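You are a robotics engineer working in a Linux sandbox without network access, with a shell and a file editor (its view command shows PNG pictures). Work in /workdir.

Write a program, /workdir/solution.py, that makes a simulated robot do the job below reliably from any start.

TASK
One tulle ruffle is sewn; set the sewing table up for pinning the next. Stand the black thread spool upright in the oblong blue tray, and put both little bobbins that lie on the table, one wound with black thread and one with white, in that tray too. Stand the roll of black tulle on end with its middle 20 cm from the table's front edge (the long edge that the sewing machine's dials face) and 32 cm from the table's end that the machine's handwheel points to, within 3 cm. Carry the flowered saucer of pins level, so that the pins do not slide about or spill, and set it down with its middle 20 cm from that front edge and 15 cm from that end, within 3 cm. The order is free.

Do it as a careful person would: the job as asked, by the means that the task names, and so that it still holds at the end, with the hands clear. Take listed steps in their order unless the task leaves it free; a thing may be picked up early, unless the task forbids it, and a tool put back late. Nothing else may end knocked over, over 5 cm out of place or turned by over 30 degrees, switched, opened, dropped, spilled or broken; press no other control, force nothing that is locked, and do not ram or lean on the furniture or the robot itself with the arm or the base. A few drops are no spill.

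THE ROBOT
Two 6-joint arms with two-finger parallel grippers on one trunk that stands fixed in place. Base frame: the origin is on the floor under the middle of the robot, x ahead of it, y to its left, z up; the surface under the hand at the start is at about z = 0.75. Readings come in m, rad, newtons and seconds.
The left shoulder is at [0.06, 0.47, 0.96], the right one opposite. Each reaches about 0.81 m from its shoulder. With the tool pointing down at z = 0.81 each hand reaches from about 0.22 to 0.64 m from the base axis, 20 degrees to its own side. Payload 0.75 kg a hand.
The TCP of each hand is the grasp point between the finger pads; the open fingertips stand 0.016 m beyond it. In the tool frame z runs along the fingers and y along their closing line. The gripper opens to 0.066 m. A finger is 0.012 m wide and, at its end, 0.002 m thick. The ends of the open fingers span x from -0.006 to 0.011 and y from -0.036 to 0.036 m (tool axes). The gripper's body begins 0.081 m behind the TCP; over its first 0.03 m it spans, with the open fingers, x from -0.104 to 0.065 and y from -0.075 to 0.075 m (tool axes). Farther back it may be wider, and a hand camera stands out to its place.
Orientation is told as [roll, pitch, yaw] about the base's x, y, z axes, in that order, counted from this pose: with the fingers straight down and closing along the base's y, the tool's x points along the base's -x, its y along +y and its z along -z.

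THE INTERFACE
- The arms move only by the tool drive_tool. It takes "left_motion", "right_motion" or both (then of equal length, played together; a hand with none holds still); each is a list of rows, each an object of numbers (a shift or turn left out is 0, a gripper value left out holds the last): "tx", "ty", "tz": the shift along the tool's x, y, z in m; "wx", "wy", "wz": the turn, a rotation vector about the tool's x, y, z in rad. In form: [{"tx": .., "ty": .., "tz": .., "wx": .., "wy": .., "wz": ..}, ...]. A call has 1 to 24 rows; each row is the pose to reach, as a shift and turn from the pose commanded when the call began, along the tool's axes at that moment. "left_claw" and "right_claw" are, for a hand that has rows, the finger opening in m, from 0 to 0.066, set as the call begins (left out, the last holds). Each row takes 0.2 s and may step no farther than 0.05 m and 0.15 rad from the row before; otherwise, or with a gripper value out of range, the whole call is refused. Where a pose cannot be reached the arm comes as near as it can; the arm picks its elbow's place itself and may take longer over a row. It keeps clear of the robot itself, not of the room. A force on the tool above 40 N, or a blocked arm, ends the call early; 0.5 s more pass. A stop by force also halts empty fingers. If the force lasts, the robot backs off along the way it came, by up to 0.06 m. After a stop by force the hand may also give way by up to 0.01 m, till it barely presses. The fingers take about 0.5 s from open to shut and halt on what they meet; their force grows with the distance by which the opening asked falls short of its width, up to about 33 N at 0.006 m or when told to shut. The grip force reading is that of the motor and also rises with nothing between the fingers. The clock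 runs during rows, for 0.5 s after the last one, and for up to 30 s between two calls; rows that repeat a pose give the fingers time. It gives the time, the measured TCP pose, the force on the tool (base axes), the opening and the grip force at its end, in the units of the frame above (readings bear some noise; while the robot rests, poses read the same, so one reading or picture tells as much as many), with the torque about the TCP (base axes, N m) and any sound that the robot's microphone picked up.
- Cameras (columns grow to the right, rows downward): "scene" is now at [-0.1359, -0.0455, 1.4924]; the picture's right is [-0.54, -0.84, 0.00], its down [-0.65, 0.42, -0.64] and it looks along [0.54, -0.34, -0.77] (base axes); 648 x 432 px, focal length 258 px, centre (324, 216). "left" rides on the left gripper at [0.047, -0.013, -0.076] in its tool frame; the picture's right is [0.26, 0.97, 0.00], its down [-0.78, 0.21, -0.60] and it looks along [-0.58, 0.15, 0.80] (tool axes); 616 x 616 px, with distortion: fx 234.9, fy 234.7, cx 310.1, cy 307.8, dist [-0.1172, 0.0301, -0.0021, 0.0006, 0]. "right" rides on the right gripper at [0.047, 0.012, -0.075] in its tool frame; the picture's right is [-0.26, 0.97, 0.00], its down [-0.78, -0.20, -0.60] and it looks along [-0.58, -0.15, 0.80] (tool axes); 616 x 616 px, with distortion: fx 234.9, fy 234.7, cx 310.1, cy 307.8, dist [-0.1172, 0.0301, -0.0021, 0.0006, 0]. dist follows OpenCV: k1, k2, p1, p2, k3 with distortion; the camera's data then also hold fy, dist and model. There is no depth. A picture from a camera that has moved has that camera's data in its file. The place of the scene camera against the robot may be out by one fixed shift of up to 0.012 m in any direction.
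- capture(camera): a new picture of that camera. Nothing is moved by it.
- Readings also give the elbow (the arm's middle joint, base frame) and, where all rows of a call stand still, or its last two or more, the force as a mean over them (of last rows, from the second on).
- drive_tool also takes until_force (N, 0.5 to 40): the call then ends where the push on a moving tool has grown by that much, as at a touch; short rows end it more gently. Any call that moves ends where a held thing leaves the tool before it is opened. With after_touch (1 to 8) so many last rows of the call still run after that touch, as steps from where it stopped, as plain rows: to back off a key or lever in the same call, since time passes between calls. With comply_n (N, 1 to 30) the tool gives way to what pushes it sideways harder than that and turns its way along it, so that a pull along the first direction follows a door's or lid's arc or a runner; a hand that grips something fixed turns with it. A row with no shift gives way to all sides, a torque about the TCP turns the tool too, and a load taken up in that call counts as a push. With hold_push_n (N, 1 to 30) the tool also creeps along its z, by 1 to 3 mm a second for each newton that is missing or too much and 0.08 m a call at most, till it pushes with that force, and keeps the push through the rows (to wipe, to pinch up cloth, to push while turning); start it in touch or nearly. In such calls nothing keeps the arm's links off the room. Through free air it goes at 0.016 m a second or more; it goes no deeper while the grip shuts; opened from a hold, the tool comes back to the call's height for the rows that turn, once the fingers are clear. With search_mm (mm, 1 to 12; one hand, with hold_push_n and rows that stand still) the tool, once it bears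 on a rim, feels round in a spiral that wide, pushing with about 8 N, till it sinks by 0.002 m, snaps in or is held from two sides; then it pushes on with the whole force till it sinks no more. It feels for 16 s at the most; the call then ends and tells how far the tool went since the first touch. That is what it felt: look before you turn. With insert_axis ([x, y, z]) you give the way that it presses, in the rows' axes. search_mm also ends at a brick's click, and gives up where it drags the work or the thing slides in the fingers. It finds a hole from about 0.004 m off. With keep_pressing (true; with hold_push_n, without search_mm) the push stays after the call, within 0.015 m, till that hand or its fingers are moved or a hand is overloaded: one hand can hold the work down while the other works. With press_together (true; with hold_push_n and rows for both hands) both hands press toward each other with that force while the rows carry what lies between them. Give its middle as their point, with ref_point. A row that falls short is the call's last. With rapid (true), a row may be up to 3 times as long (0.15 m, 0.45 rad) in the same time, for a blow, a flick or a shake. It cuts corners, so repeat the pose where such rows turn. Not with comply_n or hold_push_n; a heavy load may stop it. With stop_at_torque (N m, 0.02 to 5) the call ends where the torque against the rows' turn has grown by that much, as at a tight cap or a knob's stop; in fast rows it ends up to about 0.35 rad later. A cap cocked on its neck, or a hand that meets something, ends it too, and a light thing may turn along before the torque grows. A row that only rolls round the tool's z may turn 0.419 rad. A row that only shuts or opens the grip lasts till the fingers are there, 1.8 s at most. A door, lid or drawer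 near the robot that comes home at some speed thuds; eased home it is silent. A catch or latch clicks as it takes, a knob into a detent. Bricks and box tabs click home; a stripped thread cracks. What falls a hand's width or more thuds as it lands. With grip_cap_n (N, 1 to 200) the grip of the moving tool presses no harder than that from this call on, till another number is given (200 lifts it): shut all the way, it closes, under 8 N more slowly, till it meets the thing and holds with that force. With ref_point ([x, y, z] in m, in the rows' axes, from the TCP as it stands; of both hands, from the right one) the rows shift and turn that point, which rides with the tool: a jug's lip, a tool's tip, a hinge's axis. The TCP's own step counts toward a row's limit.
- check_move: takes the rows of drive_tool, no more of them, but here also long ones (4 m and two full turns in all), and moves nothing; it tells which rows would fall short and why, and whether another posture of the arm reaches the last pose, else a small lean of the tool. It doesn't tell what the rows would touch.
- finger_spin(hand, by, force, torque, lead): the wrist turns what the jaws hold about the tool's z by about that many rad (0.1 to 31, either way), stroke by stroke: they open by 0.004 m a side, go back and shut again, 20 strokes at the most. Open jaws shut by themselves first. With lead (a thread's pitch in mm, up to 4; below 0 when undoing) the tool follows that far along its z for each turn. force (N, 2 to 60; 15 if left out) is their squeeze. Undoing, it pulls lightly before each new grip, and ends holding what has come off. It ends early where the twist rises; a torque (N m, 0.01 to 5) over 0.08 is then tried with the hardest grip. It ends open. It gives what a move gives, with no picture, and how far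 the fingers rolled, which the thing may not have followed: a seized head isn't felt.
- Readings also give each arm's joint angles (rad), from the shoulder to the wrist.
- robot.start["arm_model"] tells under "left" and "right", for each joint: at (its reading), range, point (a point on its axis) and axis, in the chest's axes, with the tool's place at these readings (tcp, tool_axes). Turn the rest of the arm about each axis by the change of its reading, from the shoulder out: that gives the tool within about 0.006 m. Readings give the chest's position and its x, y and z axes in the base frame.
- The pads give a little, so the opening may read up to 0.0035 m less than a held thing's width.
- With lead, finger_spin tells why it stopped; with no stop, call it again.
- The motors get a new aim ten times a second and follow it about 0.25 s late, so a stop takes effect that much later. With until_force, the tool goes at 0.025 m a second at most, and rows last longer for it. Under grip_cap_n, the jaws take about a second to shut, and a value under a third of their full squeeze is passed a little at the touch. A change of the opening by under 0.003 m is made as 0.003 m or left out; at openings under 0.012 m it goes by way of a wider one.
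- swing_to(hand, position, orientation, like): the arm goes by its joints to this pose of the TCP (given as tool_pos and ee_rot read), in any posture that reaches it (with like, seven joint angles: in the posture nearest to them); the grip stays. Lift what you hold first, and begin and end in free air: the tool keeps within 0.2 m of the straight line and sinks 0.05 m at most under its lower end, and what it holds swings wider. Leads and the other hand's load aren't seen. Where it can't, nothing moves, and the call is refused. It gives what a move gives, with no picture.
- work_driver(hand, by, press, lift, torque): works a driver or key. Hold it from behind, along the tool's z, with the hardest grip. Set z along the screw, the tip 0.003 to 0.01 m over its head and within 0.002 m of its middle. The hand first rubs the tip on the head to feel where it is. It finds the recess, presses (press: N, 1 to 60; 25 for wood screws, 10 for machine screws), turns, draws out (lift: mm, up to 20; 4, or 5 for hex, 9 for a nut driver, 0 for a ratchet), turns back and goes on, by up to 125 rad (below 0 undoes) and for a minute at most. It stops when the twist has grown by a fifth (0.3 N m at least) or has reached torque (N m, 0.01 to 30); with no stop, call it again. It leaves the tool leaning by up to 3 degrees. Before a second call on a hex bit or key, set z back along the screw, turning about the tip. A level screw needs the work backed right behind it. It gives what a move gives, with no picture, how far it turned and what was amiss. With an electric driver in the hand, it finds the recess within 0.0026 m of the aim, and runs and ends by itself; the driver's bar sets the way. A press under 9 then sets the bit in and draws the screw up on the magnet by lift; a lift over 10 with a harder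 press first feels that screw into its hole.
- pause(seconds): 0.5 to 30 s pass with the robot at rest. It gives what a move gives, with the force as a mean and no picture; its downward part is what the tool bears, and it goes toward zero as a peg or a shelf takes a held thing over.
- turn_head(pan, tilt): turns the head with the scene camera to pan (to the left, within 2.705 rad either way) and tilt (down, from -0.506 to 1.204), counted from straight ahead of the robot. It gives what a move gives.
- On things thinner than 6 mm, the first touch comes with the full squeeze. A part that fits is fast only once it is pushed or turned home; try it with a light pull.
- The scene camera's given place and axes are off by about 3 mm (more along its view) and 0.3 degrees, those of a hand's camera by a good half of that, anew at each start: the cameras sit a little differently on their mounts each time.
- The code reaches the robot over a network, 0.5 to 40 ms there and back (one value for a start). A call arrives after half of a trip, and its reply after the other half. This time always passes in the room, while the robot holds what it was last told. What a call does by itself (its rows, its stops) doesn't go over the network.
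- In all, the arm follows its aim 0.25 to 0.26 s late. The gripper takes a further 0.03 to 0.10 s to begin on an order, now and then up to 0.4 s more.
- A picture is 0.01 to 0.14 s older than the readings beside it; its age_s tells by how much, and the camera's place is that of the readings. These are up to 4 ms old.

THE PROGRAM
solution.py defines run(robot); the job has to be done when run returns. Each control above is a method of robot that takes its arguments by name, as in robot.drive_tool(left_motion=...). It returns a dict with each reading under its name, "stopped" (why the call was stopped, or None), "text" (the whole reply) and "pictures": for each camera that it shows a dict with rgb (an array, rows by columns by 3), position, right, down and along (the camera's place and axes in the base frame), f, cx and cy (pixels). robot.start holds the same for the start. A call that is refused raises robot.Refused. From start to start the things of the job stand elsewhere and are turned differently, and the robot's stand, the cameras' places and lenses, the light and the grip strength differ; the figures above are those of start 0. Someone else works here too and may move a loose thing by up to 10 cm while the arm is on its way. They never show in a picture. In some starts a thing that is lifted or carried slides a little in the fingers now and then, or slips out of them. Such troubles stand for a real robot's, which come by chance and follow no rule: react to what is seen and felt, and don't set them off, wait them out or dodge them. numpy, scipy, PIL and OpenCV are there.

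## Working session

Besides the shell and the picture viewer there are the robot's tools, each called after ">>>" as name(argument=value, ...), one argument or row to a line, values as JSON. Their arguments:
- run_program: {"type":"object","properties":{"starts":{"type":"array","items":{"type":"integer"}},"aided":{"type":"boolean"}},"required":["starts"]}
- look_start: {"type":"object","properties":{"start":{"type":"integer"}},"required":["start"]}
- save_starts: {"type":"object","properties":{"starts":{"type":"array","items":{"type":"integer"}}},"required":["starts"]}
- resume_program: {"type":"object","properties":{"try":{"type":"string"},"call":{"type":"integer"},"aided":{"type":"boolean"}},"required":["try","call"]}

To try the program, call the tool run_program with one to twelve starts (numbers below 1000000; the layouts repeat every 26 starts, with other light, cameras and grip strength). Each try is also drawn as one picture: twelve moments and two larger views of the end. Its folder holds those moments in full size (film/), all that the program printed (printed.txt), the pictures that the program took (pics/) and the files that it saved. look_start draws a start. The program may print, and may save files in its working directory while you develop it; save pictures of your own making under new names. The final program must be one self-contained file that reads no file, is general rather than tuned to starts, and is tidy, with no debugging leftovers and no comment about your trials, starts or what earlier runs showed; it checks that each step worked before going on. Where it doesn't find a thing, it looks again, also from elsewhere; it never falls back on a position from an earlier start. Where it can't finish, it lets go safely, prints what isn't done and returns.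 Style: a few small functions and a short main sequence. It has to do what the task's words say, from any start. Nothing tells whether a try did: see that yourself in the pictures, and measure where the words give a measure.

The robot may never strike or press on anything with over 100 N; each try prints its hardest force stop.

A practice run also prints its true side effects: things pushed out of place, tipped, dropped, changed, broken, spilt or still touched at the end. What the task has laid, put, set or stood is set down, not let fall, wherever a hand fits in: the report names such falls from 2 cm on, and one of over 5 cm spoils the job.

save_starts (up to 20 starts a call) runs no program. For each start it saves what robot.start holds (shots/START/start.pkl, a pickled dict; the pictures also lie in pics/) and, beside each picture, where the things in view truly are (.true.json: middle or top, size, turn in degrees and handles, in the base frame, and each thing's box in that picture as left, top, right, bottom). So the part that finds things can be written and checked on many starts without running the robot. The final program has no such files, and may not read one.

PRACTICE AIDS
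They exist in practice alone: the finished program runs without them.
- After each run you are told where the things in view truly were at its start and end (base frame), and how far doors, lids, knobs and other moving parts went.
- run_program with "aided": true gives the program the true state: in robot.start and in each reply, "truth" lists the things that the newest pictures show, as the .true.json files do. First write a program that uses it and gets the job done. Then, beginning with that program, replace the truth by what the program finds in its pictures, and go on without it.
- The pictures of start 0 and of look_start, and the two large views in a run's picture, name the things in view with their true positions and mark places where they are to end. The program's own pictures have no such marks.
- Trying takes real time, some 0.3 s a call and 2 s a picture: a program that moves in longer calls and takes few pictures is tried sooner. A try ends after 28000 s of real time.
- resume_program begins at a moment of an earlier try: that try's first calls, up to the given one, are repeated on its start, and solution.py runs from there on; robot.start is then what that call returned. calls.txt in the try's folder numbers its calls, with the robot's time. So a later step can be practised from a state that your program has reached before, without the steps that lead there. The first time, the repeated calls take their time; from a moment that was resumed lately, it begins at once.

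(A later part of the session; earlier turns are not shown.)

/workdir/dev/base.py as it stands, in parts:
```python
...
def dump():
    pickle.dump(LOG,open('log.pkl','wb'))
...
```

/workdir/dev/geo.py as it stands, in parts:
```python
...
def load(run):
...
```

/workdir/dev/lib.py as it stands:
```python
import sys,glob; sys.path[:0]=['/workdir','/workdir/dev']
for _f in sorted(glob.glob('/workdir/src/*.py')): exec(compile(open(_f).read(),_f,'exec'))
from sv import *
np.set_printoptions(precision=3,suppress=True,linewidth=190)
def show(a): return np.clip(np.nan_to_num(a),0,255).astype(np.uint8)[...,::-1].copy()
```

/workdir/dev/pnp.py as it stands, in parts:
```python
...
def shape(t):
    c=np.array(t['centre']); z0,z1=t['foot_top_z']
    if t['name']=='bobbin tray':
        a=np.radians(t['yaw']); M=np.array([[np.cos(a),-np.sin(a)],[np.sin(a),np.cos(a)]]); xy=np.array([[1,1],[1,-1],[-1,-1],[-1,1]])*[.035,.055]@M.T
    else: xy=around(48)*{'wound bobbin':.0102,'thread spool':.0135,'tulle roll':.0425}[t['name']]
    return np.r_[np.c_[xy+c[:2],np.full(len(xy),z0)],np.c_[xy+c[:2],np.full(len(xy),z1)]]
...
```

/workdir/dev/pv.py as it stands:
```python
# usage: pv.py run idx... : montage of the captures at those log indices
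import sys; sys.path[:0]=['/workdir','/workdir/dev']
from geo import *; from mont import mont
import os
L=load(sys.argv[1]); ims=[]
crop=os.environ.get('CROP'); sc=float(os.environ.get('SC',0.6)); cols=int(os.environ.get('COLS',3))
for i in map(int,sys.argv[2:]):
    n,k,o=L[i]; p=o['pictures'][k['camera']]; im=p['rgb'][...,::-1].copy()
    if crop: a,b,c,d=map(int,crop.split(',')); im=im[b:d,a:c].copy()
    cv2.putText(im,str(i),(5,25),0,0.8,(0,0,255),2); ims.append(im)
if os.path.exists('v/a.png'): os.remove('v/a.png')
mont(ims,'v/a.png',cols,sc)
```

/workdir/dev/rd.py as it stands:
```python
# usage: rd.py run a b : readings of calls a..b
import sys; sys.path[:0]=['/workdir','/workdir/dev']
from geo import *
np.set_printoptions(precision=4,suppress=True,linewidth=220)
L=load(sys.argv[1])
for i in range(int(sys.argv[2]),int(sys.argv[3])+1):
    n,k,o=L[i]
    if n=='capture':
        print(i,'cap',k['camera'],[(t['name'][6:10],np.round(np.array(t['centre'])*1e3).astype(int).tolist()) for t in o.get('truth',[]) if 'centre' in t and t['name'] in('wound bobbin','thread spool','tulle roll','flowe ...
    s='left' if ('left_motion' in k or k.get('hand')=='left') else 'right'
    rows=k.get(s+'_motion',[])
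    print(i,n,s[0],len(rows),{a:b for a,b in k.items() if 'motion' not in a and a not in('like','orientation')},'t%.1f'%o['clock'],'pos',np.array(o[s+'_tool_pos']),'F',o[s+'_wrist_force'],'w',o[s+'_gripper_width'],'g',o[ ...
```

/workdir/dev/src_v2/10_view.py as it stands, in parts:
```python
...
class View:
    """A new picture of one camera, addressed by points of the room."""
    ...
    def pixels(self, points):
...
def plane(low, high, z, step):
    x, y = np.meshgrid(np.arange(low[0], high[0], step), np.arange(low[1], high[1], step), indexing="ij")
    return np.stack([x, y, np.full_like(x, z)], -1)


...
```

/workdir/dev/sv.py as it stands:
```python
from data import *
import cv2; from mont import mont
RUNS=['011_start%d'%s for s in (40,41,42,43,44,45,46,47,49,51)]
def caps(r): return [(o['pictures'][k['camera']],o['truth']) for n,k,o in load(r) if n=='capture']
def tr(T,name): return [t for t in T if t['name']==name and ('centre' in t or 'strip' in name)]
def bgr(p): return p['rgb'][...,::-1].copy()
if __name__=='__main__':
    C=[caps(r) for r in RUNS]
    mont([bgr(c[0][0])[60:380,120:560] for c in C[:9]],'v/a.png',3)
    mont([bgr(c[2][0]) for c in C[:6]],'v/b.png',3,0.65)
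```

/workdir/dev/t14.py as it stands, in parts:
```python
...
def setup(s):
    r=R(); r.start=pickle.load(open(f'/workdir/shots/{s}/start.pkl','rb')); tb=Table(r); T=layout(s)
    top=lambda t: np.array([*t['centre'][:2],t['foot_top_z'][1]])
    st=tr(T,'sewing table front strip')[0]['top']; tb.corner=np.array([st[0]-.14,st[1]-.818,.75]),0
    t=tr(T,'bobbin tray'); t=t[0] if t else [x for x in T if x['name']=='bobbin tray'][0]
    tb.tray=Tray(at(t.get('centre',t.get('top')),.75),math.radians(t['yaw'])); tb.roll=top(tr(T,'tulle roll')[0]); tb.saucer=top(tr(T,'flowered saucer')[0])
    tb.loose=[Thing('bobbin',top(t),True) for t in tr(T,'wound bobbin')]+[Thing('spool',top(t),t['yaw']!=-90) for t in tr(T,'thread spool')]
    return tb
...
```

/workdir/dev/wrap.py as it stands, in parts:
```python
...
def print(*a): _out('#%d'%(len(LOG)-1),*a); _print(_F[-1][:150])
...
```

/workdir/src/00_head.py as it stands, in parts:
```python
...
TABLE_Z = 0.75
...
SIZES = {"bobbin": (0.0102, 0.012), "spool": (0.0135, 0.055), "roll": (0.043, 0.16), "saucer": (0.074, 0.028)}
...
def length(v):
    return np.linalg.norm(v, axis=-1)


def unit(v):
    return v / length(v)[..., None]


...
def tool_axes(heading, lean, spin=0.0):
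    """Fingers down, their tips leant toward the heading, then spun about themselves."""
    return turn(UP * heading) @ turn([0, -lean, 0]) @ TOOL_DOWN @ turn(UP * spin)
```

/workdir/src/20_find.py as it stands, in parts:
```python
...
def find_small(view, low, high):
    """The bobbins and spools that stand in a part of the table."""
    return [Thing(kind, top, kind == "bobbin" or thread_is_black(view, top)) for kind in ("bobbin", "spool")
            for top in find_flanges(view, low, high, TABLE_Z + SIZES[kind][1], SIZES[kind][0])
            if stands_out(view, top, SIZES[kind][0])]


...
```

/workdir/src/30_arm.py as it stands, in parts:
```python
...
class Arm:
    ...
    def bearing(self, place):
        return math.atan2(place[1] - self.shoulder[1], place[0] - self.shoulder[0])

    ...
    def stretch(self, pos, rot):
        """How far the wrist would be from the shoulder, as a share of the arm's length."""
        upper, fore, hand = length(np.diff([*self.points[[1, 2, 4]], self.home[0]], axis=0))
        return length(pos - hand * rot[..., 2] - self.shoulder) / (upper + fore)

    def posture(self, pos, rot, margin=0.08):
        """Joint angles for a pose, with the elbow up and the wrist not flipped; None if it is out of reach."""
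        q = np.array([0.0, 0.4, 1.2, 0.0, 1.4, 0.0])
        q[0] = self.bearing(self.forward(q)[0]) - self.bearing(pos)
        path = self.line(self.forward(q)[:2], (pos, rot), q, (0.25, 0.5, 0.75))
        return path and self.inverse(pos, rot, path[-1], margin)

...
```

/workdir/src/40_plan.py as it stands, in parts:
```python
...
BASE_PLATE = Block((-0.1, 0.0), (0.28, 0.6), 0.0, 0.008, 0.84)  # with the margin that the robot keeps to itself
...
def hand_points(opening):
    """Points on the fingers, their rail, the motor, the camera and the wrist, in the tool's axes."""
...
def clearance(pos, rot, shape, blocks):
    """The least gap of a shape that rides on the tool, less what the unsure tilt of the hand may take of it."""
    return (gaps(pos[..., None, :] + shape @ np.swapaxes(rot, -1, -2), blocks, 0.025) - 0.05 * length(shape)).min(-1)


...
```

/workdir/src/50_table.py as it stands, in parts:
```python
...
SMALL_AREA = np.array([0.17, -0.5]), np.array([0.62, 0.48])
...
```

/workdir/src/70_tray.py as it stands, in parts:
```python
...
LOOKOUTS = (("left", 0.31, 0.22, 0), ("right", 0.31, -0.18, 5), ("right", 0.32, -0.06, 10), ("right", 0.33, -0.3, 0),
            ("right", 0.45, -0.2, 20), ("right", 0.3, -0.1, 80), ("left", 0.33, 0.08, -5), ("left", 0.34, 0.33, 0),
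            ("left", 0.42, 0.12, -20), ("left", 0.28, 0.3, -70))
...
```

```bash
cd /workdir; python3 dev/rd.py 020_start77 102 118; python3 dev/pv.py 020_start77 30 103 107 109 130 79
```

```text
102 drive_tool r 14 {} t221.7 pos [ 0.3022 -0.1003  0.9513] F [-6.2, -8.8, -2.4] w 0.066 g 0.1 
103 cap right [(' spo', [226, 82, 777]), ('bobb', [230, -153, 756]), ('bobb', [325, 9, 760]), (' spo', [310, 248, 777])]
104 drive_tool r 16 {} t230.6 pos [ 0.2285 -0.147   0.8597] F [0.7, -0.5, 3.9] w 0.066 g 0.1 
105 drive_tool r 5 {} t232.1 pos [ 0.2293 -0.1467  0.8348] F [1.7, 3.4, 6.2] w 0.066 g 0.1 
106 drive_tool r 2 {'right_claw': 0.038} t233.2 pos [ 0.229  -0.1471  0.8343] F [1.9, 3.3, 5.4] w 0.038 g 0.0 
107 cap right [(' spo', [226, 82, 777]), ('bobb', [230, -153, 756]), ('bobb', [325, 9, 760]), (' spo', [310, 248, 777])]
108 drive_tool r 7 {} t235.7 pos [ 0.2322 -0.1498  0.7958] F [2.7, 4.0, 5.8] w 0.038 g 0.1 
109 cap right [(' spo', [226, 82, 777]), ('bobb', [192, -207, 756]), ('bobb', [325, 9, 760]), (' spo', [310, 248, 777])]
110 drive_tool r 11 {} t238.8 pos [ 0.2326 -0.1523  0.8573] F [-2.1, -2.0, -10.7] w 0.038 g 0.2 
111 drive_tool r 21 {} t243.6 pos [ 0.25   -0.5584  1.0227] F [-9.0, 5.8, -9.1] w 0.038 g 0.0 
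112 drive_tool l 14 {} t247.0 pos [0.302 0.298 0.948] F [-8.4, 8.0, -1.8] w 0.0656 g 0.0 
113 drive_tool l 14 {} t250.3 pos [0.356  0.0336 0.8788] F [-13.2, 19.8, -2.5] w 0.0656 g 0.1 
114 cap left [(' spo', [226, 82, 777]), ('bobb', [192, -207, 756]), ('bobb', [325, 9, 760]), ('roll', [490, -326, 830]), (' spo', [310, 248, 777])]
115 drive_tool l 3 {} t252.3 pos [0.3518 0.0317 0.8795] F [-10.3, 16.9, -1.1] w 0.0656 g 0.1 
116 cap left [(' spo', [226, 82, 777]), ('bobb', [192, -207, 756]), ('bobb', [325, 9, 760]), ('roll', [490, -326, 830]), (' spo', [310, 248, 777])]
117 drive_tool l 11 {} t255.6 pos [0.3102 0.2177 0.952 ] F [8.4, -12.4, 0.6] w 0.0656 g 0.0 
118 cap left [(' spo', [226, 82, 777]), ('bobb', [192, -207, 756]), ('bobb', [325, 9, 760]), (' spo', [310, 248, 777])]
```

View /workdir/v/a.png

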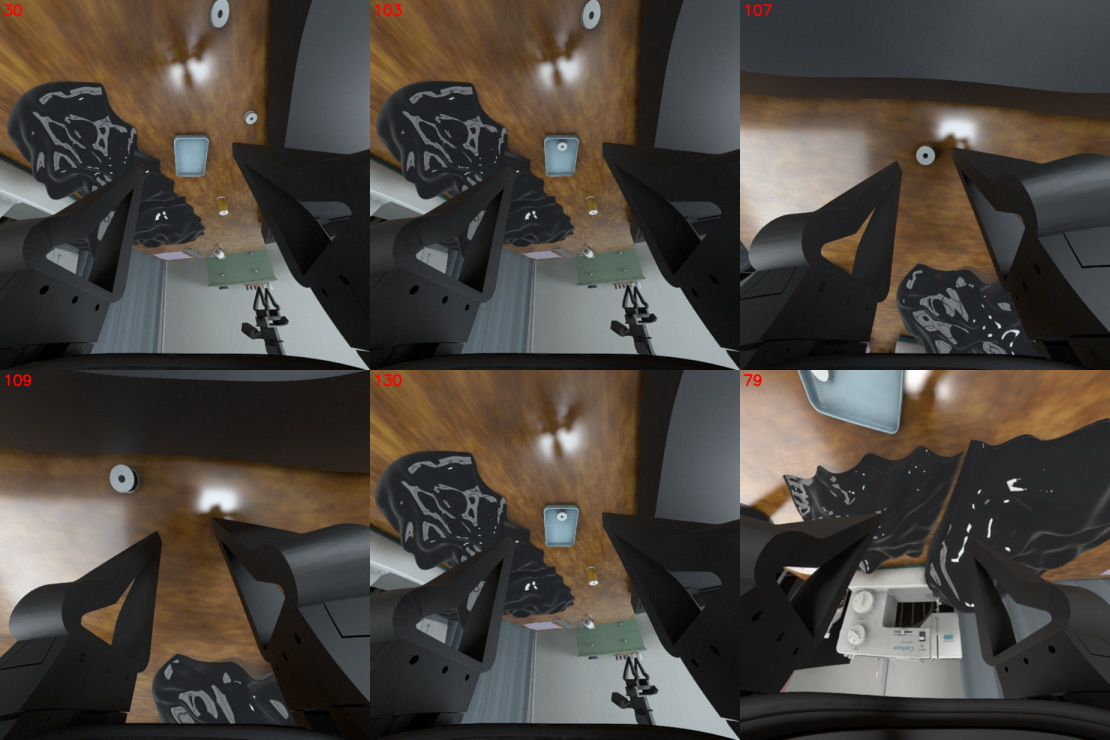

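```bash
cd /workdir; grep -n "roll" runs/020_start81/trace.txt | head -30; python3 dev/rd.py 020_start81 132 150
```

```text
1:#3-4 survey roll [ 538 -202  910]e[7 2 0] saucer [ 718 -240  778]e[11  2  0] tray [291 230 750]e[5 6 0]
58:#136-138 survey roll [ 538 -202  910]e[7 2 0] saucer [ 718 -240  778]e[11  2  0] tray [270 207 750]e[ -5 -13   0]
59:#139-138 plan_transfer roll right h-19 l8 c2.0 tot2.3 end[ 378 -102  910]
60:#142-141 find_roll [ 535 -207  909]e[ 4 -3 -1] 1.00
61:#144-143 find_roll [ 535 -207  909]e[ 4 -3 -1] 0.78
62:#146-145 find_roll [ 625 -252  914]e[ 94 -48   4] 0.56
63:#145 Setback: the roll is not where it was
64:#146-151 survey roll [ 944 -134  910]e[473 180  39]T89 saucer [ 717 -241  778]e[10  1  0] tray [270 207 750]e[ -5 -13   0]
65:#151 Setback: no hand gets the roll to its place
66:#152-157 survey roll [ 970 -138  910]e[499 176  39]T89 saucer [ 717 -241  778]e[10  1  0] tray [270 207 750]e[ -5 -13   0]
67:#157 Setback: no hand gets the roll to its place
68:#158-163 survey roll [ 968 -138  910]e[497 176  39]T89 saucer [ 717 -241  778]e[10  1  0] tray [270 207 750]e[ -5 -13   0]
69:#163 Setback: no hand gets the roll to its place
70:#164-169 survey roll None saucer [ 717 -241  778]e[10  1  0] tray [270 207 750]e[ -5 -13   0]
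71:#169 Setback: the roll was not found
72:#170-175 survey roll [ 968 -138  910]e[497 176  39]T89 saucer [ 717 -241  778]e[10  1  0] tray [270 207 750]e[ -5 -13   0]
73:#175 Setback: no hand gets the roll to its place
74:#176-181 survey roll [ 944 -134  910]e[473 180  39]T89 saucer [ 717 -241  778]e[10  1  0] tray [270 207 750]e[ -5 -13   0]
75:#181 Setback: no hand gets the roll to its place
76:#182-183 survey roll None saucer [ 718 -241  778]e[11  1  0] tray [270 207 750]e[ -5 -13   0]
85:#195-195 watch_saucer w0.0025 c[ 4 41 49] roll -0.4 pitch 32.1 z787 true[(0.778, 0)]
87:#197-197 watch_saucer w0.0025 c[ 4 41 49] roll -0.2 pitch 31.9 z788 true[(0.779, 1)]
89:#199-199 watch_saucer w0.0025 c[ 2 41 51] roll -0.7 pitch 31.7 z787 true[(0.777, 1)]
91:#201-201 watch_saucer w0.0025 c[ 4 41 48] roll -0.1 pitch 30.9 z786 true[(0.776, 1)]
93:#203-203 watch_saucer w0.0025 c[ 6 41 49] roll 0.1 pitch 30.9 z784 true[(0.774, 2)]
95:#205-205 watch_saucer w0.0025 c[ 3 41 50] roll -0.6 pitch 31.6 z780 true[(0.765, 2)]
97:#207-207 watch_saucer w0.0025 c[ 3 42 53] roll -0.6 pitch 33.2 z778 true[(0.765, 1)]
98:#215-215 survey roll None saucer [ 373 -268  778]e[7 2 0] tray [270 207 750]e[ -5 -13   0]
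100:#218-223 survey roll [ 968 -138  910]e[717 237  39]T89 saucer [ 373 -269  778]e[7 1 0] tray [267 209 750]e[ -8 -11   0]
101:#223 Setback: no hand gets the roll to its place
132 drive_tool l 2 {'left_claw': 0.066} t238.2 pos [0.2887 0.2101 0.8803] F [1.3, -2.2, -8.0] w 0.0658 g 0.1 
133 cap left [(' spo', [268, 209, 781]), ('bobb', [290, 189, 760]), ('bobb', [266, 245, 760]), ('roll', [531, -204, 830]), ('ed s', [707, -242, 764]), (' spo', [360, 348, 777])]
134 drive_tool l 9 {} t241.5 pos [0.3105 0.2217 0.8803] F [-10.5, 9.3, -0.4] w 0.0658 g 0.1 
135 cap left [(' spo', [268, 209, 781]), ('bobb', [290, 189, 760]), ('bobb', [266, 245, 760]), ('roll', [531, -204, 830]), ('ed s', [707, -242, 764]), (' spo', [360, 348, 777])]
136 drive_tool l 18 {} t246.3 pos [0.2502 0.5603 1.0196] F [-8.1, -6.2, -6.9] w 0.0658 g 0.0 
137 turn_head r 0 {'pan': -0.35, 'tilt': 0.85} t248.2 pos [ 0.2509 -0.561   1.0196] F [-0.8, 0.0, 0.2] w 0.0288 g 0.0 
138 cap scene [(' spo', [268, 209, 781]), ('bobb', [290, 189, 760]), ('bobb', [266, 245, 760]), ('roll', [531, -204, 830]), ('ed s', [707, -242, 764]), (' spo', [360, 348, 777])]
139 drive_tool r 21 {} t255.1 pos [ 0.532  -0.2298  0.984 ] F [-22.1, -13.6, -7.7] w 0.0288 g 0.0 
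140 drive_tool r 2 {'right_claw': 0.045} t256.2 pos [ 0.5328 -0.2293  0.9839] F [-4.9, -3.3, 0.5] w 0.0448 g 0.1 
141 cap right [(' spo', [268, 209, 781]), ('bobb', [290, 189, 760]), ('bobb', [266, 245, 760]), ('roll', [531, -204, 830]), ('ed s', [707, -242, 764]), (' spo', [360, 348, 777])]
142 drive_tool r 8 {} t258.5 pos [ 0.5306 -0.236   0.9387] F [22.3, 13.3, 3.0] w 0.0448 g 0.1 
143 cap right [(' spo', [268, 209, 781]), ('bobb', [290, 189, 760]), ('bobb', [266, 245, 760]), ('roll', [531, -204, 830]), ('ed s', [707, -242, 764]), (' spo', [360, 348, 777])]
144 drive_tool r 7 {} t260.6 pos [ 0.5306 -0.2364  0.8997] F [5.8, 3.6, 5.9] w 0.0448 g 0.0 
145 cap right [(' spo', [268, 209, 781]), ('bobb', [290, 189, 760]), ('bobb', [266, 245, 760]), ('roll', [531, -204, 830]), ('ed s', [707, -242, 764]), (' spo', [360, 348, 777])]
146 drive_tool r 22 {} t266.0 pos [ 0.2507 -0.5596  1.021 ] F [3.3, -0.2, -6.6] w 0.0448 g 0.0 
147 cap scene [(' spo', [268, 209, 781]), ('bobb', [290, 189, 760]), ('bobb', [266, 245, 760]), ('roll', [470, -313, 792]), ('ed s', [707, -242, 764]), (' spo', [360, 348, 777])]
148 turn_head r 0 {'pan': -0.1, 'tilt': 0.95} t269.0 pos [ 0.2509 -0.5597  1.0217] F [4.2, -0.5, -4.9] w 0.0448 g 0.1 
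149 cap scene [(' spo', [268, 209, 781]), ('bobb', [290, 189, 760]), ('bobb', [266, 245, 760]), ('roll', [471, -314, 791]), ('ed s', [707, -242, 764]), (' spo', [360, 348, 777])]
150 turn_head r 0 {'pan': -0.6, 'tilt': 0.75} t271.9 pos [ 0.2509 -0.5596  1.0225] F [4.9, -0.8, -4.5] w 0.0448 g 0.1 
```

```bash
cd /workdir; grep -B7 -A1 "Setback" runs/020_start78/trace.txt | cut -c1-170 | head -60; echo; grep -B5 -A1 "Setback" runs/020_start85/trace.txt | cut -c1-170 | head -40
```

```text
#49 look r tcp[ 310 -180  950] tray None |  | in 
#51 look r tcp[320 -60 950] tray None | sK[331 141 813]e[1 0 8] | in 
#53 look r tcp[ 330 -300  950] tray None | b[519  36 703]e[ 57  64 -63] | in 
#54-53 plan_transfer bobbin left h-43 l24 c4.0 tot8.9 end[423  10 766]
#54-53 plan_transfer bobbin left h-43 l24 c4.0 tot6.0 end[300   0 762]
#54-53 plan_transfer bobbin left h-15 l16 c0.9 tot5.6 end[423  10 766]
#59 look l tcp[518  35 837] tray [438 -20 750]e[-1  0  0] |  | in b[ 16 -17  17]
#59 Setback: the bobbin is not where it was
#63 look l tcp[411 -11 883] tray [435 -18 750]e[-4  2  0] |  | in b[ 14 -20  15]
--
#68 look r tcp[ 310 -181  950] tray None |  | in 
#70 look r tcp[320 -60 950] tray None | sK[331 141 812]e[1 0 8] | in 
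#72 look r tcp[ 329 -299  950] tray None | b[517  33 706]e[ 55  61 -60] | in 
#73-72 plan_transfer bobbin left h-44 l24 c6.1 tot10.9 end[418   7 766]
#73-72 plan_transfer bobbin left h-44 l24 c6.1 tot8.0 end[300   0 762]
#73-72 plan_transfer bobbin left h-3 l16 c1.0 tot5.5 end[418   7 766]
#78 look l tcp[518  32 838] tray [439 -20 750]e[0 0 0] |  | in b[ 16 -17  17]
#78 Setback: the bobbin is not where it was
#82 look l tcp[410 -10 881] tray [434 -18 750]e[-5  2  0] |  | in b[ 15 -21  15]
--
#87 look r tcp[ 310 -180  949] tray None |  | in 
#89 look r tcp[319 -60 950] tray None | sK[331 141 812]e[1 0 8] | in 
#91 look r tcp[ 331 -298  950] tray None | b[517  35 704]e[ 55  63 -62] | in 
#92-91 plan_transfer bobbin left h-44 l24 c8.0 tot12.8 end[417   7 766]
#92-91 plan_transfer bobbin left h-44 l24 c8.0 tot10.0 end[300   0 762]
#92-91 plan_transfer bobbin left h-3 l16 c1.0 tot5.5 end[417   7 766]
#97 look l tcp[518  34 839] tray [438 -19 750]e[-1  1  0] |  | in b[ 16 -19  17]
#97 Setback: the bobbin is not where it was
#101 look l tcp[409 -11 882] tray [434 -18 750]e[-5  2  0] |  | in b[ 15 -19  16]
--
#106 look r tcp[ 310 -182  950] tray None |  | in 
#108 look r tcp[321 -59 950] tray None | sK[331 140 814]e[ 1 -1  9] | in 
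#110 look r tcp[ 330 -298  950] tray None | b[499  10 727]e[ 37  38 -39] | in 
#111-110 plan_transfer bobbin left h-46 l24 c14.1 tot19.1 end[418   8 766]
#111-110 plan_transfer bobbin left h-46 l24 c14.1 tot16.1 end[300   0 762]
#111-110 plan_transfer bobbin left h-3 l16 c1.0 tot5.6 end[418   8 766]
#116 look l tcp[499  10 836] tray [440 -19 750]e[1 1 0] |  | in b[ 15 -18  16]
#116 Setback: the bobbin is not where it was
#120 look l tcp[411  -9 880] tray [434 -18 750]e[-5  2  0] |  | in b[ 16 -22  13]

#56 look r tcp[301 -99 951] tray None | b[231 -58 756]e[  4 -30  -6] | in 
#57-56 plan_transfer bobbin left h24 l-8 c5.3 tot9.2 end[397  76 766]
#57-56 plan_transfer bobbin right h-5 l-8 c1.6 tot2.2 end[300 -40 762]
#57-56 plan_transfer bobbin left h-41 l8 c1.9 tot4.3 end[397  76 766]
#62 look l tcp[239 -55 830] tray None |  | in 
#62 Setback: the bobbin is not where it was
#66 look l tcp[384  72 878] tray [367  77 750]e[-3  9  0] | sK[409 237 810]e[5 3 6] | in b[ -3 -30  19]
--
#79 look r tcp[301 -99 949] tray None | b[230 -57 755]e[  3 -29  -7] | in 
#80-79 plan_transfer bobbin left h-144 l16 c6.0 tot10.2 end[388  64 766]
#80-79 plan_transfer bobbin right h-16 l-16 c1.1 tot2.4 end[300   0 762]
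#80-79 plan_transfer bobbin left h-27 l8 c0.3 tot2.7 end[397  76 766]
#83 look r tcp[237 -62 833] tray None |  | in 
#83 Setback: the bobbin is not where it was
#89 look l tcp[385  68 876] tray [368  77 750]e[-2  9  0] | sK[409 237 810]e[5 3 6] | in b[ -2 -31  19]
--
#103 look r tcp[ 299 -100  948] tray None | b[230 -57 755]e[  3 -29  -7] | in 
#104-103 plan_transfer bobbin left h-144 l16 c6.1 tot10.3 end[389  64 766]
#104-103 plan_transfer bobbin right h20 l-16 c2.9 tot4.4 end[260 -40 762]
#104-103 plan_transfer bobbin left h-117 l16 c2.8 tot6.9 end[398  76 766]
#109 look l tcp[227 -58 835] tray None | b[231 -21 764]e[4 7 2] | in 
#109 Setback: the bobbin is not where it was
#114 look l tcp[387  70 882] tray [368  77 750]e[-2  9  0] | sK[409 237 810]e[5 3 6] | in b[ -3 -31  19]
```

```bash
cd /workdir; python3 dev/pv.py 020_start85 56 62 83 109; cp v/a.png v/b.png; python3 dev/pv.py 020_start81 143 145; python3 - <<'E'
import cv2,numpy as np
a=cv2.imread('/workdir/v/b.png'); b=cv2.imread('/workdir/v/a.png')
h=a.shape[0]//2; w=a.shape[1]//3
a[h:h+b.shape[0],w:w+2*w]=b[:,:2*w]
cv2.imwrite('/workdir/v/a.png',a)
E
```

```text
(no output)
```

View /workdir/v/a.png

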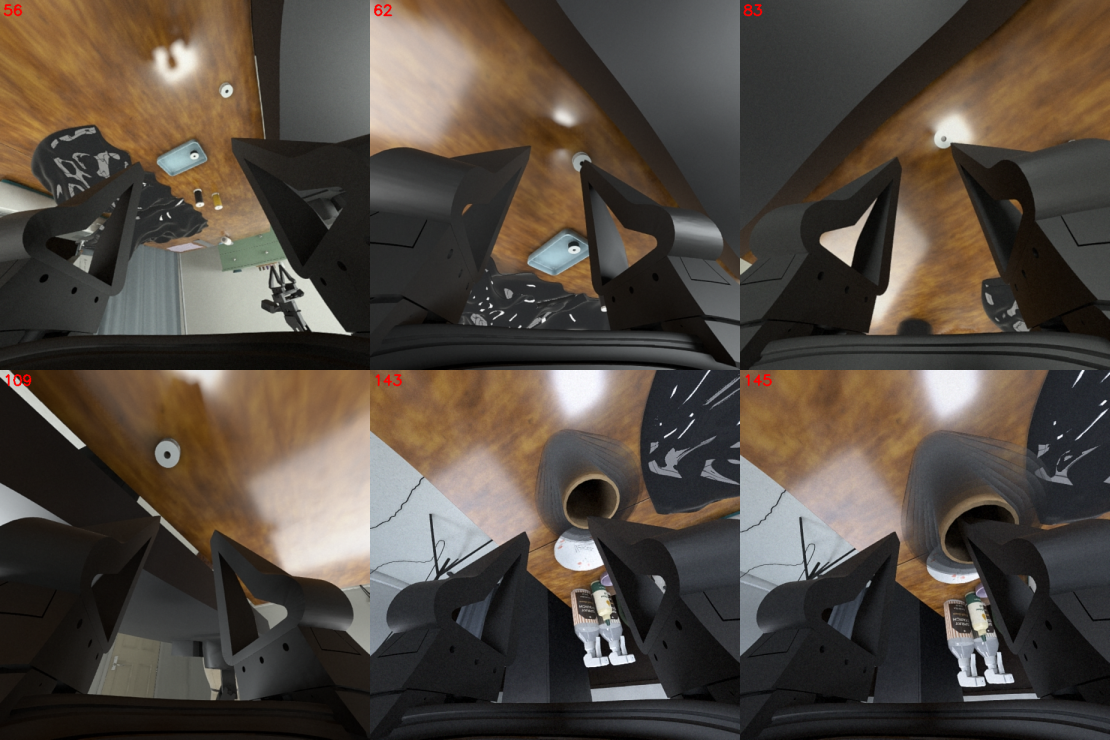

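```bash
cd /workdir; cat dev/geo.py | head -30; sed -n 1,40p dev/t14.py; cat > dev/t28.py <<'E'
from lib import *
import json
P={}
for s in range(26):
    seen=[]
    for f in glob.glob(f'/workdir/shots/{s}/pics/*.true.json')+glob.glob(f'/workdir/shots/{s}/*.true.json'):
        J=json.load(open(f)); J=J if isinstance(J,list) else J.get('things',J)
        for t in J:
            if t['name'] in('wound bobbin','thread spool') and 'centre' in t:
                e=(t['name'][6:7],)+tuple(np.round(np.array(t['centre'][:2])*1e3).astype(int).tolist())
                if e not in seen: seen.append(e)
    print(s,sorted(seen))
E
python3 dev/t28.py
```

```text
import numpy as np, cv2, pickle
from scipy.spatial.transform import Rotation as Rot
class Cam:
    def __init__(s,p):
        s.rgb=p['rgb']; s.p=np.array(p['position'],float)
        R=np.c_[p['right'],p['down'],p['along']]; u,_,v=np.linalg.svd(R); s.R=u@v
        s.K=np.array([[p['f'],0,p['cx']],[0,p.get('fy',p['f']),p['cy']],[0,0,1.]]); s.dist=np.array(p.get('dist',np.zeros(5)),float)
    def proj(s,X):
        Y=(np.atleast_2d(X)-s.p)@s.R
        return cv2.projectPoints(Y,np.zeros(3),np.zeros(3),s.K,s.dist)[0].reshape(-1,2)
    def rays(s,uv):
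        n=cv2.undistortPointsIter(np.array(uv,float).reshape(-1,1,2),s.K,s.dist,None,None,(3,40,1e-6)).reshape(-1,2)
        return np.c_[n,np.ones(len(n))]@s.R.T
    def on(s,uv,z):
        r=s.rays(uv); return s.p+r*((z-s.p[2])/r[:,2])[:,None]
def circ(c,r,n=60):
    a=np.linspace(0,2*np.pi,n); return np.array(c)+np.c_[r*np.cos(a),r*np.sin(a),0*a]
def overlay(cam,truth):
    im=cv2.cvtColor(cam.rgb,cv2.COLOR_RGB2BGR).copy()
    def pl(X):
        Y=(X-cam.p)@cam.R
        if (Y[:,2]<0.02).any() or (np.abs(Y[:,:2]/Y[:,2:]).max()>2.5): return
        cv2.polylines(im,[(cam.proj(X)*16).astype(np.int32)],False,(0,255,0),1,cv2.LINE_AA,4)
    for t in truth:
        if 'foot_top_z' not in t: continue
        c=[*t['centre'][:2],t['foot_top_z'][1]]
        if t['name']=='bobbin tray':
            a=np.radians(t['yaw']); M=np.array([[np.cos(a),-np.sin(a),0],[np.sin(a),np.cos(a),0],[0,0,1]])
            pl(c+np.array([[1,1,0],[1,-1,0],[-1,-1,0],[-1,1,0],[1,1,0]])*[.035,.055,0]@M.T)
        else: pl(circ(c,0.021 if t['name']=='tulle roll' else t['size'][0]/2))
from lib import *
import json,time,pickle
class R: pass
def layout(s):
    T={}
    for cn in ('left','right','scene'):
        for t in json.load(open(f'/workdir/shots/{s}/pics/000_{cn}.true.json'))['things']: T[(t['name'],tuple(t.get('centre',t.get('top',[]))))]=t
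    return list(T.values())
def setup(s):
    r=R(); r.start=pickle.load(open(f'/workdir/shots/{s}/start.pkl','rb')); tb=Table(r); T=layout(s)
    top=lambda t: np.array([*t['centre'][:2],t['foot_top_z'][1]])
    st=tr(T,'sewing table front strip')[0]['top']; tb.corner=np.array([st[0]-.14,st[1]-.818,.75]),0
    t=tr(T,'bobbin tray'); t=t[0] if t else [x for x in T if x['name']=='bobbin tray'][0]
    tb.tray=Tray(at(t.get('centre',t.get('top')),.75),math.radians(t['yaw'])); tb.roll=top(tr(T,'tulle roll')[0]); tb.saucer=top(tr(T,'flowered saucer')[0])
    tb.loose=[Thing('bobbin',top(t),True) for t in tr(T,'wound bobbin')]+[Thing('spool',top(t),t['yaw']!=-90) for t in tr(T,'thread spool')]
    return tb
f=lambda p:'%s h%d l%d c%.1f'%(p.arm.side[0],np.degrees(p.pick.heading),np.degrees(p.pick.lean),p.cost) if p else 'NONE'
def small(tb):
    out=[]
    for th in [t for t in tb.loose if t.wanted]:
        o=''
        for _ in range(3):
            p=plan_transfer(tb,th.kind,th.top,tray_places(tb,th.kind)); r=plan_relay(tb,th.kind,th.top,p.cost if p else np.inf); o+=f(p)
            tb.loose=[t for t in tb.loose if t is not th]
            if not r: break
            o+=' RELAY %s %s > '%(f(r),(r.end[:2]*1e3).round().astype(int)); th=th._replace(top=r.end); tb.loose.append(th)
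        if p: c=tb.to_tray(p.end); tb.contents.append(th._replace(top=c)); o+=' %s'%((c[:2]*1e3).round().astype(int))
        out.append(o)
    return out
if __name__=='__main__':
  for s in range(int(sys.argv[1]),26,2):
    tb=setup(s); t0=time.time(); out=small(tb)
    out.append('ROLL '+f(plan_transfer(tb,'roll',tb.roll,free_places(tb,'roll',tb.place(.2,.32),.009,but=tb.roll)))); tb.roll=at(tb.place(.2,.32),.91)
    try: out.append(str(np.degrees(saucer_headings(tb,tb.arms['right'],tb.saucer,tb.place(.2,.15),np.radians([45, 52, 38, 60, 30, 75, 90])))))
    except Setback as e: out.append(str(e))
    print(s,' | '.join(out),'%.0fs'%(time.time()-t0))
0 [(' ', 330, 141), (' ', 410, 198), ('b', 253, -46), ('b', 418, -250)]
1 [(' ', 410, 298), (' ', 461, 172), ('b', 406, 116), ('b', 425, 40)]
2 [(' ', 304, 94), (' ', 310, 248), ('b', 245, -20), ('b', 330, -108)]
3 [(' ', 360, 348), (' ', 434, 188), ('b', 260, 23), ('b', 372, -44)]
4 [(' ', 313, 188), (' ', 360, 248), ('b', 369, 30), ('b', 419, -204)]
5 [(' ', 360, 348), (' ', 435, 217), ('b', 260, 57), ('b', 277, 14)]
6 [(' ', 410, 198), (' ', 478, 181), ('b', 247, -93), ('b', 414, -216)]
7 [(' ', 360, 298), (' ', 404, 234), ('b', 227, -28), ('b', 406, 129)]
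8 [(' ', 325, 146), (' ', 360, 298), ('b', 262, 94), ('b', 444, -85)]
9 [(' ', 310, 298), (' ', 352, 184), ('b', 226, -80), ('b', 326, 1)]
10 [(' ', 345, 177), (' ', 360, 298), ('b', 259, -69), ('b', 385, -115)]
11 [(' ', 299, 188), (' ', 360, 348), ('b', 252, 99), ('b', 337, -61)]
12 [(' ', 360, 298), (' ', 423, 261), ('b', 373, 6), ('b', 433, -44)]
13 [(' ', 359, 196), (' ', 360, 348), ('b', 243, 40), ('b', 379, -91)]
14 [(' ', 302, 221), (' ', 360, 298), ('b', 394, -52), ('b', 441, -7)]
15 [(' ', 287, 180), (' ', 360, 298), ('b', 308, -147), ('b', 385, -128)]
16 [(' ', 310, 298), (' ', 339, 185), ('b', 226, 80), ('b', 304, -6)]
17 [(' ', 258, 291), (' ', 310, 348), ('b', 310, -22), ('b', 369, -80)]
18 [(' ', 236, 154), (' ', 310, 298), ('b', 231, -20), ('b', 237, 92)]
19 [(' ', 269, 107), (' ', 310, 248), ('b', 258, -178), ('b', 380, -81)]
20 [(' ', 360, 348), (' ', 361, 282), ('b', 327, -21), ('b', 370, -21)]
21 [(' ', 275, 160), (' ', 310, 298), ('b', 270, -79), ('b', 291, -13)]
22 [(' ', 360, 348), (' ', 403, 283), ('b', 252, 105), ('b', 434, -42)]
23 [(' ', 360, 248), (' ', 433, 193), ('b', 353, -195), ('b', 375, -38)]
24 [(' ', 360, 248), (' ', 390, 138), ('b', 268, -144), ('b', 355, -145)]
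25 [(' ', 226, 82), (' ', 310, 248), ('b', 230, -153)]
```

```bash
cd /workdir; cat > dev/t29.py <<'E'
# lookout coverage
from lib import *
from t14 import setup
tb=setup(0)
CAM={'left':([0.047,-0.013,-0.076],[0.26,0.97,0],[-0.78,0.21,-0.6],[-0.58,0.15,0.8]),'right':([0.047,0.012,-0.075],[-0.26,0.97,0],[-0.78,-0.2,-0.6],[-0.58,-0.15,0.8])}
m=np.zeros((616,616),np.uint8)
for poly in ([(0,205),(40,205),(140,160),(140,250),(118,305),(50,340),(0,340)],[(229,135),(370,139),(370,340),(317,328),(247,222)],[(0,325),(370,325),(370,370),(0,370)]):
    cv2.fillPoly(m,[(np.array(poly)/0.6).astype(np.int32)],1)
m[:6]=m[-6:]=1; m[:,:6]=m[:,-6:]=1
dist=cv2.distanceTransform(1-m,cv2.DIST_L2,3)
MASK={'right':dist,'left':dist[:,::-1]}
def cover(side,x,y,h,lean,z=0.95,kind='bobbin'):
    rot=tool_axes(math.radians(h),lean); pos=np.array([x,y,z]); p,r,d,a=map(np.array,CAM[side])
    v=View(dict(rgb=np.zeros((8,8,3)),position=pos+rot@p,right=rot@r,down=rot@d,along=rot@a,f=235,cx=308,cy=308,dist=[-0.1172,0.0301,0,0,0]))
    G=plane((0.16,-0.42),(0.56,0.42),TABLE_Z+SIZES[kind][1],0.02); px=np.rint(v.pixels(G)).astype(int)
    ok=(px>=0).all(-1)&(px<616).all(-1); px=np.clip(px,0,615); s=v.pos-G
    size=SIZES[kind][0]/length(s)*235
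    ok&=MASK[side][px[...,1],px[...,0]]>1.5*size+12
    ok&=length(s[...,:2])<1.15*s[...,2]
    if kind=='spool': ok&=length(s[...,:2])>0.3*s[...,2]
    # plate
    t=(0.18-G[...,0])/np.maximum(s[...,0],1e-6); ok&=(G[...,0]>0.185)|((s[...,0]>0)&(G[...,2]+t*s[...,2]<0.775))
    t=(0.835-G[...,2])/s[...,2]; ok&=(G[...,0]+t*s[...,0]>0.19)|(G[...,0]<0.185)
    return ok,G
def prt(L):
    for kind in ('bobbin','spool'):
        c=sum(cover(*l,kind=kind)[0].astype(int) for l in L); G=cover(*L[0])[1]
        print(kind,'   y from +0.40 (left) to -0.42')
        for i in range(len(c)-1,-1,-1): print('%.2f'%G[i,0,0],''.join(str(min(k,9)) if k else '.' for k in c[i,::-1]))
if __name__=='__main__':
    prt([(*l,0.25) for l in LOOKOUTS])
E
python3 dev/t29.py
```

```text
bobbin    y from +0.40 (left) to -0.42
0.54 1112222111..12222221..12212222211222222111
0.52 223333322223322222221112223433322222222222
0.50 223444322222222222121112224333322332222221
0.48 233344422222222222332223334333332322222221
0.46 233344322222122323333334334333332322222211
0.44 223335422223333324323334555433343322222211
0.42 22233553345444334444444555675444333222232.
0.40 322245554555444357666666666766554434333321
0.38 333345555556666667777787767766544333222222
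0.36 333444455566666776667786666655433333322222
0.34 333444444455555656666666665555333333322222
0.32 333444444455556565555544555554333333322222
0.30 333444444454445555555444445544333333222222
0.28 233334443333434444544444433332333332222222
0.26 223322333332223222111233333332222222222221
0.24 112222223321.........111111222221111112211
0.22 11122221111..........1111111......1111....
0.20 ....11111111........1111111...............
0.18 ....11111111........1111111...............
0.16 ..........................................
spool    y from +0.40 (left) to -0.42
0.54 .............111111........11111...11111..
0.52 .....1111....11111.........11111111111111.
0.50 .1111211111.1112221......1112211122221111.
0.48 1222321122221222211.1111222133211222222211
0.46 2223332222221222211.222233233332212222221.
0.44 1222342222221122221.12223323332111222221..
0.42 122223222221122222222333432322211.22222...
0.40 122223233243112122332333453422321.22221...
0.38 222222444553322113432435565444421211122..1
0.36 333322444554334324455554544544433322222211
0.34 333333444444553334566555455544333332222211
0.32 332223344444553223554444444333333221222211
0.30 221123334332442223354333332322232211122221
0.28 221112232221122222113232212111122111112221
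0.26 22111121211112...111...222.111111111112111
0.24 111111211..............111......111111.111
0.22 ..1111111.............11111...............
0.20 .....11111............11111...............
0.18 ..........................................
0.16 ..........................................
```

```bash
cd /workdir; sed -n 30,60p dev/geo.py; cat > dev/t30.py <<'E'
# far-range errors: size-based vs plane-based
from lib import *
from geo import load
import pickle
R=[]
for run in sorted(glob.glob('/workdir/runs/0[12][0-9]_start*'))[int(sys.argv[1])::2]:
    name=run.split('/')[-1]
    if name[:3] not in('019','020'): continue
    L=load(name); n=0
    for i,(c,k,o) in enumerate(L):
        if c!='capture' or k['camera']=='scene': continue
        v=View(o['pictures'][k['camera']])
        if v.pos[2]<0.93 or v.rot[2,2]>-0.3: continue
        n+=1
        if n>14: break
        for th in find_small(v,*SMALL_AREA):
            T=[np.array([*t['centre'][:2],t['centre'][2]+SIZES[th.kind][1]/2]) for t in o['truth'] if t['name']=={'bobbin':'wound bobbin','spool':'thread spool'}[th.kind] and 'centre' in t]
            if not T: continue
            t=min(T,key=lambda t:length(unit(t-v.pos)-unit(th.top-v.pos)))
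            R.append((name,i,th.kind,v.pos,th.top,t))
pickle.dump(R,open('/tmp/far%s.pkl'%sys.argv[1],'wb'))
E
python3 dev/t30.py 0 & python3 dev/t30.py 1; wait
python3 - <<'E'
import pickle,numpy as np
R=pickle.load(open('/tmp/far0.pkl','rb'))+pickle.load(open('/tmp/far1.pkl','rb'))
n=np.linalg.norm
for kind,z in(('bobbin',.762),('spool',.805)):
  for lo,hi in((0,.22),(.22,.28),(.28,.34),(.34,.6)):
    rows=[]
    for name,i,k,c,p,t in R:
        if k!=kind or not lo<n(t-c)<hi: continue
        e=[]
        for w in(0,.5,1):
            zz=p[2]*(1-w)+(z+.004)*w; q=c+(p-c)*(zz-c[2])/(p[2]-c[2]); e.append(n((q-t)[:2]))
        rows.append(e)
    if rows: rows=np.array(rows)*1e3; print(kind,lo,len(rows),'med',np.median(rows,0).round(),'p90',np.percentile(rows,90,0).round(),'max',rows.max(0).round())
E
```

```text
        else: pl(circ(c,0.021 if t['name']=='tulle roll' else t['size'][0]/2))
    return im
def load(run):
    L=pickle.load(open(f'/workdir/runs/{run}/log.pkl','rb')); last=None
    for n,k,o in L:
        for p in o.get('pictures',{}).values():
            if p.get('rgb') is None: p['rgb']=cv2.imdecode(p['png'],1)
        if 'clock' in o: last=o
        else:
            for a,b in last.items(): o.setdefault(a,b)
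    return L
bobbin 0 166 med [7. 7. 7.] p90 [13. 13. 13.] max [15. 15. 17.]
bobbin 0.22 47 med [ 8.  9. 10.] p90 [18. 19. 23.] max [177. 189. 202.]
bobbin 0.28 51 med [8. 9. 9.] p90 [21. 23. 25.] max [307. 257. 208.]
bobbin 0.34 36 med [12. 14. 16.] p90 [25. 31. 34.] max [85. 44. 55.]
spool 0 118 med [6. 6. 6.] p90 [13. 13. 13.] max [234. 234. 234.]
spool 0.22 100 med [11. 11. 12.] p90 [18. 20. 22.] max [139. 158. 178.]
spool 0.28 16 med [16. 15. 14.] p90 [20. 27. 35.] max [22. 28. 36.]
spool 0.34 4 med [20. 29. 39.] p90 [26. 40. 54.] max [26. 40. 54.]
```

```bash
cd /workdir; cat > dev/t31.py <<'E'
from t29 import *
C=[]
for side,ys in(('left',np.arange(0.0,0.37,0.06)),('right',np.arange(-0.3,0.03,0.06))):
    arm=tb.arms[side]
    for x in(0.26,0.3,0.34,0.4,0.46):
        for y in ys:
            for h in (-80,-40,0,40,80):
                for lean in(-15,0,15):
                    pos=np.array([x,y,0.95]); rot=tool_axes(math.radians(h),math.radians(lean))
                    if abs(math.radians(h)-arm.bearing(pos))>1.5 or arm.stretch(pos,rot)>0.86 or arm.posture(pos,rot,0.15) is None: continue
                    if clearance(pos,rot,hand_points(0.066),[BASE_PLATE])<0.012: continue
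                    l=(side,x,round(y,2),h,math.radians(lean)); C.append((l,cover(*l)[0],cover(*l,kind='spool')[0]))
G=cover(*C[0][0])[1]; X,Y=G[...,0],G[...,1]
soft=lambda v,a,b:np.exp(-np.maximum(np.maximum(a-v,v-b),0)/0.04)
Wb=soft(X,.2,.45)*soft(Y,-.25,.13); Ws=soft(X,.22,.48)*soft(Y,.08,.3); Wb/=Wb.sum(); Ws/=Ws.sum()*1.5
cb=np.zeros_like(X); cs=cb.copy(); L=[]
for n in range(12):
    best=max(C,key=lambda c:(Wb*c[1]*0.25**cb).sum()+(Ws*c[2]*0.25**cs).sum() if c[0] not in L else 0)
    L.append(best[0]); cb+=best[1]; cs+=best[2]; print(best[0][:4],round(math.degrees(best[0][4])),'miss %.3f %.3f'%((Wb*0.25**cb).sum(),1.5*(Ws*0.25**cs).sum()))
prt(L)
E
python3 dev/t31.py
```

```text
('left', 0.3, np.float64(0.06), 0) 0 miss 0.607 0.689
('left', 0.3, np.float64(0.12), -80) -15 miss 0.444 0.425
('right', 0.3, np.float64(-0.12), 0) -15 miss 0.241 0.376
('right', 0.3, np.float64(-0.06), 40) 0 miss 0.122 0.362
('left', 0.46, np.float64(0.24), 40) -15 miss 0.106 0.215
('left', 0.34, np.float64(0.18), -80) 15 miss 0.098 0.144
('right', 0.26, np.float64(-0.12), 80) -15 miss 0.059 0.135
('left', 0.34, np.float64(0.18), -40) -15 miss 0.056 0.092
('right', 0.3, np.float64(-0.06), 0) 0 miss 0.039 0.085
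('left', 0.4, np.float64(0.24), 40) -15 miss 0.038 0.065
('right', 0.4, np.float64(-0.24), 80) -15 miss 0.029 0.064
('left', 0.34, np.float64(0.18), 0) -15 miss 0.029 0.053
bobbin    y from +0.40 (left) to -0.42
0.54 2222444433333443444575233332122221.1111111
0.52 322334544335454445555542333333222211111111
0.50 333335544435454455565543333334423312211111
0.48 344335554456556555575533443334343232221111
0.46 334434555456576555774544443334444333222111
0.44 333334555555566777755444444334444333322211
0.42 233333555666665777875544444444443333322221
0.40 123333455666566687775544544534443333332211
0.38 112233466666666766765644555534443333322211
0.36 112234456777787665654554654444443333322211
0.34 112344556777787765455665775554432344422111
0.32 23355456788899767666777677666544344433211.
0.30 333466667788999876556666776665433444331111
0.28 334566666788998866667766766665534554442211
0.26 344556666778999755566666655555445544432211
0.24 44455666667799876666666665555445444443211.
0.22 34455566667767677665555545544434444433211.
0.20 33355566666677666666644333343344444433111.
0.18 22333456666776766643334332233344444322111.
0.16 ..........................................
spool    y from +0.40 (left) to -0.42
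0.54 22222222223322223311...11..........1111111
0.52 22222324333332223331..122221111....1111111
0.50 222222543333332444421222332222211..1111111
0.48 1222335333344344444423323333232221.1111111
0.46 222233343334434445441332333333341121111111
0.44 222323343334344456421343233323442111211111
0.42 112332323344354664412343333324422211121111
0.40 111233223344445535523344333334322221121111
0.38 11122333435334544554433323222432222112111.
0.36 11113333332333545444334333222322222112111.
0.34 1112333322234425444334553313342222212211..
0.32 2333235552234445444334564532432233322111..
0.30 333345665434544444445543343332333432211...
0.28 333444665434342445543332213233234443222...
0.26 244445666544355444443442112223344444221...
0.24 224445566675546533343322112123244443221...
0.22 222334566666444445542322..1222244442211...
0.20 122223456656555543333221122222344432111...
0.18 ..........................................
0.16 ..........................................
```

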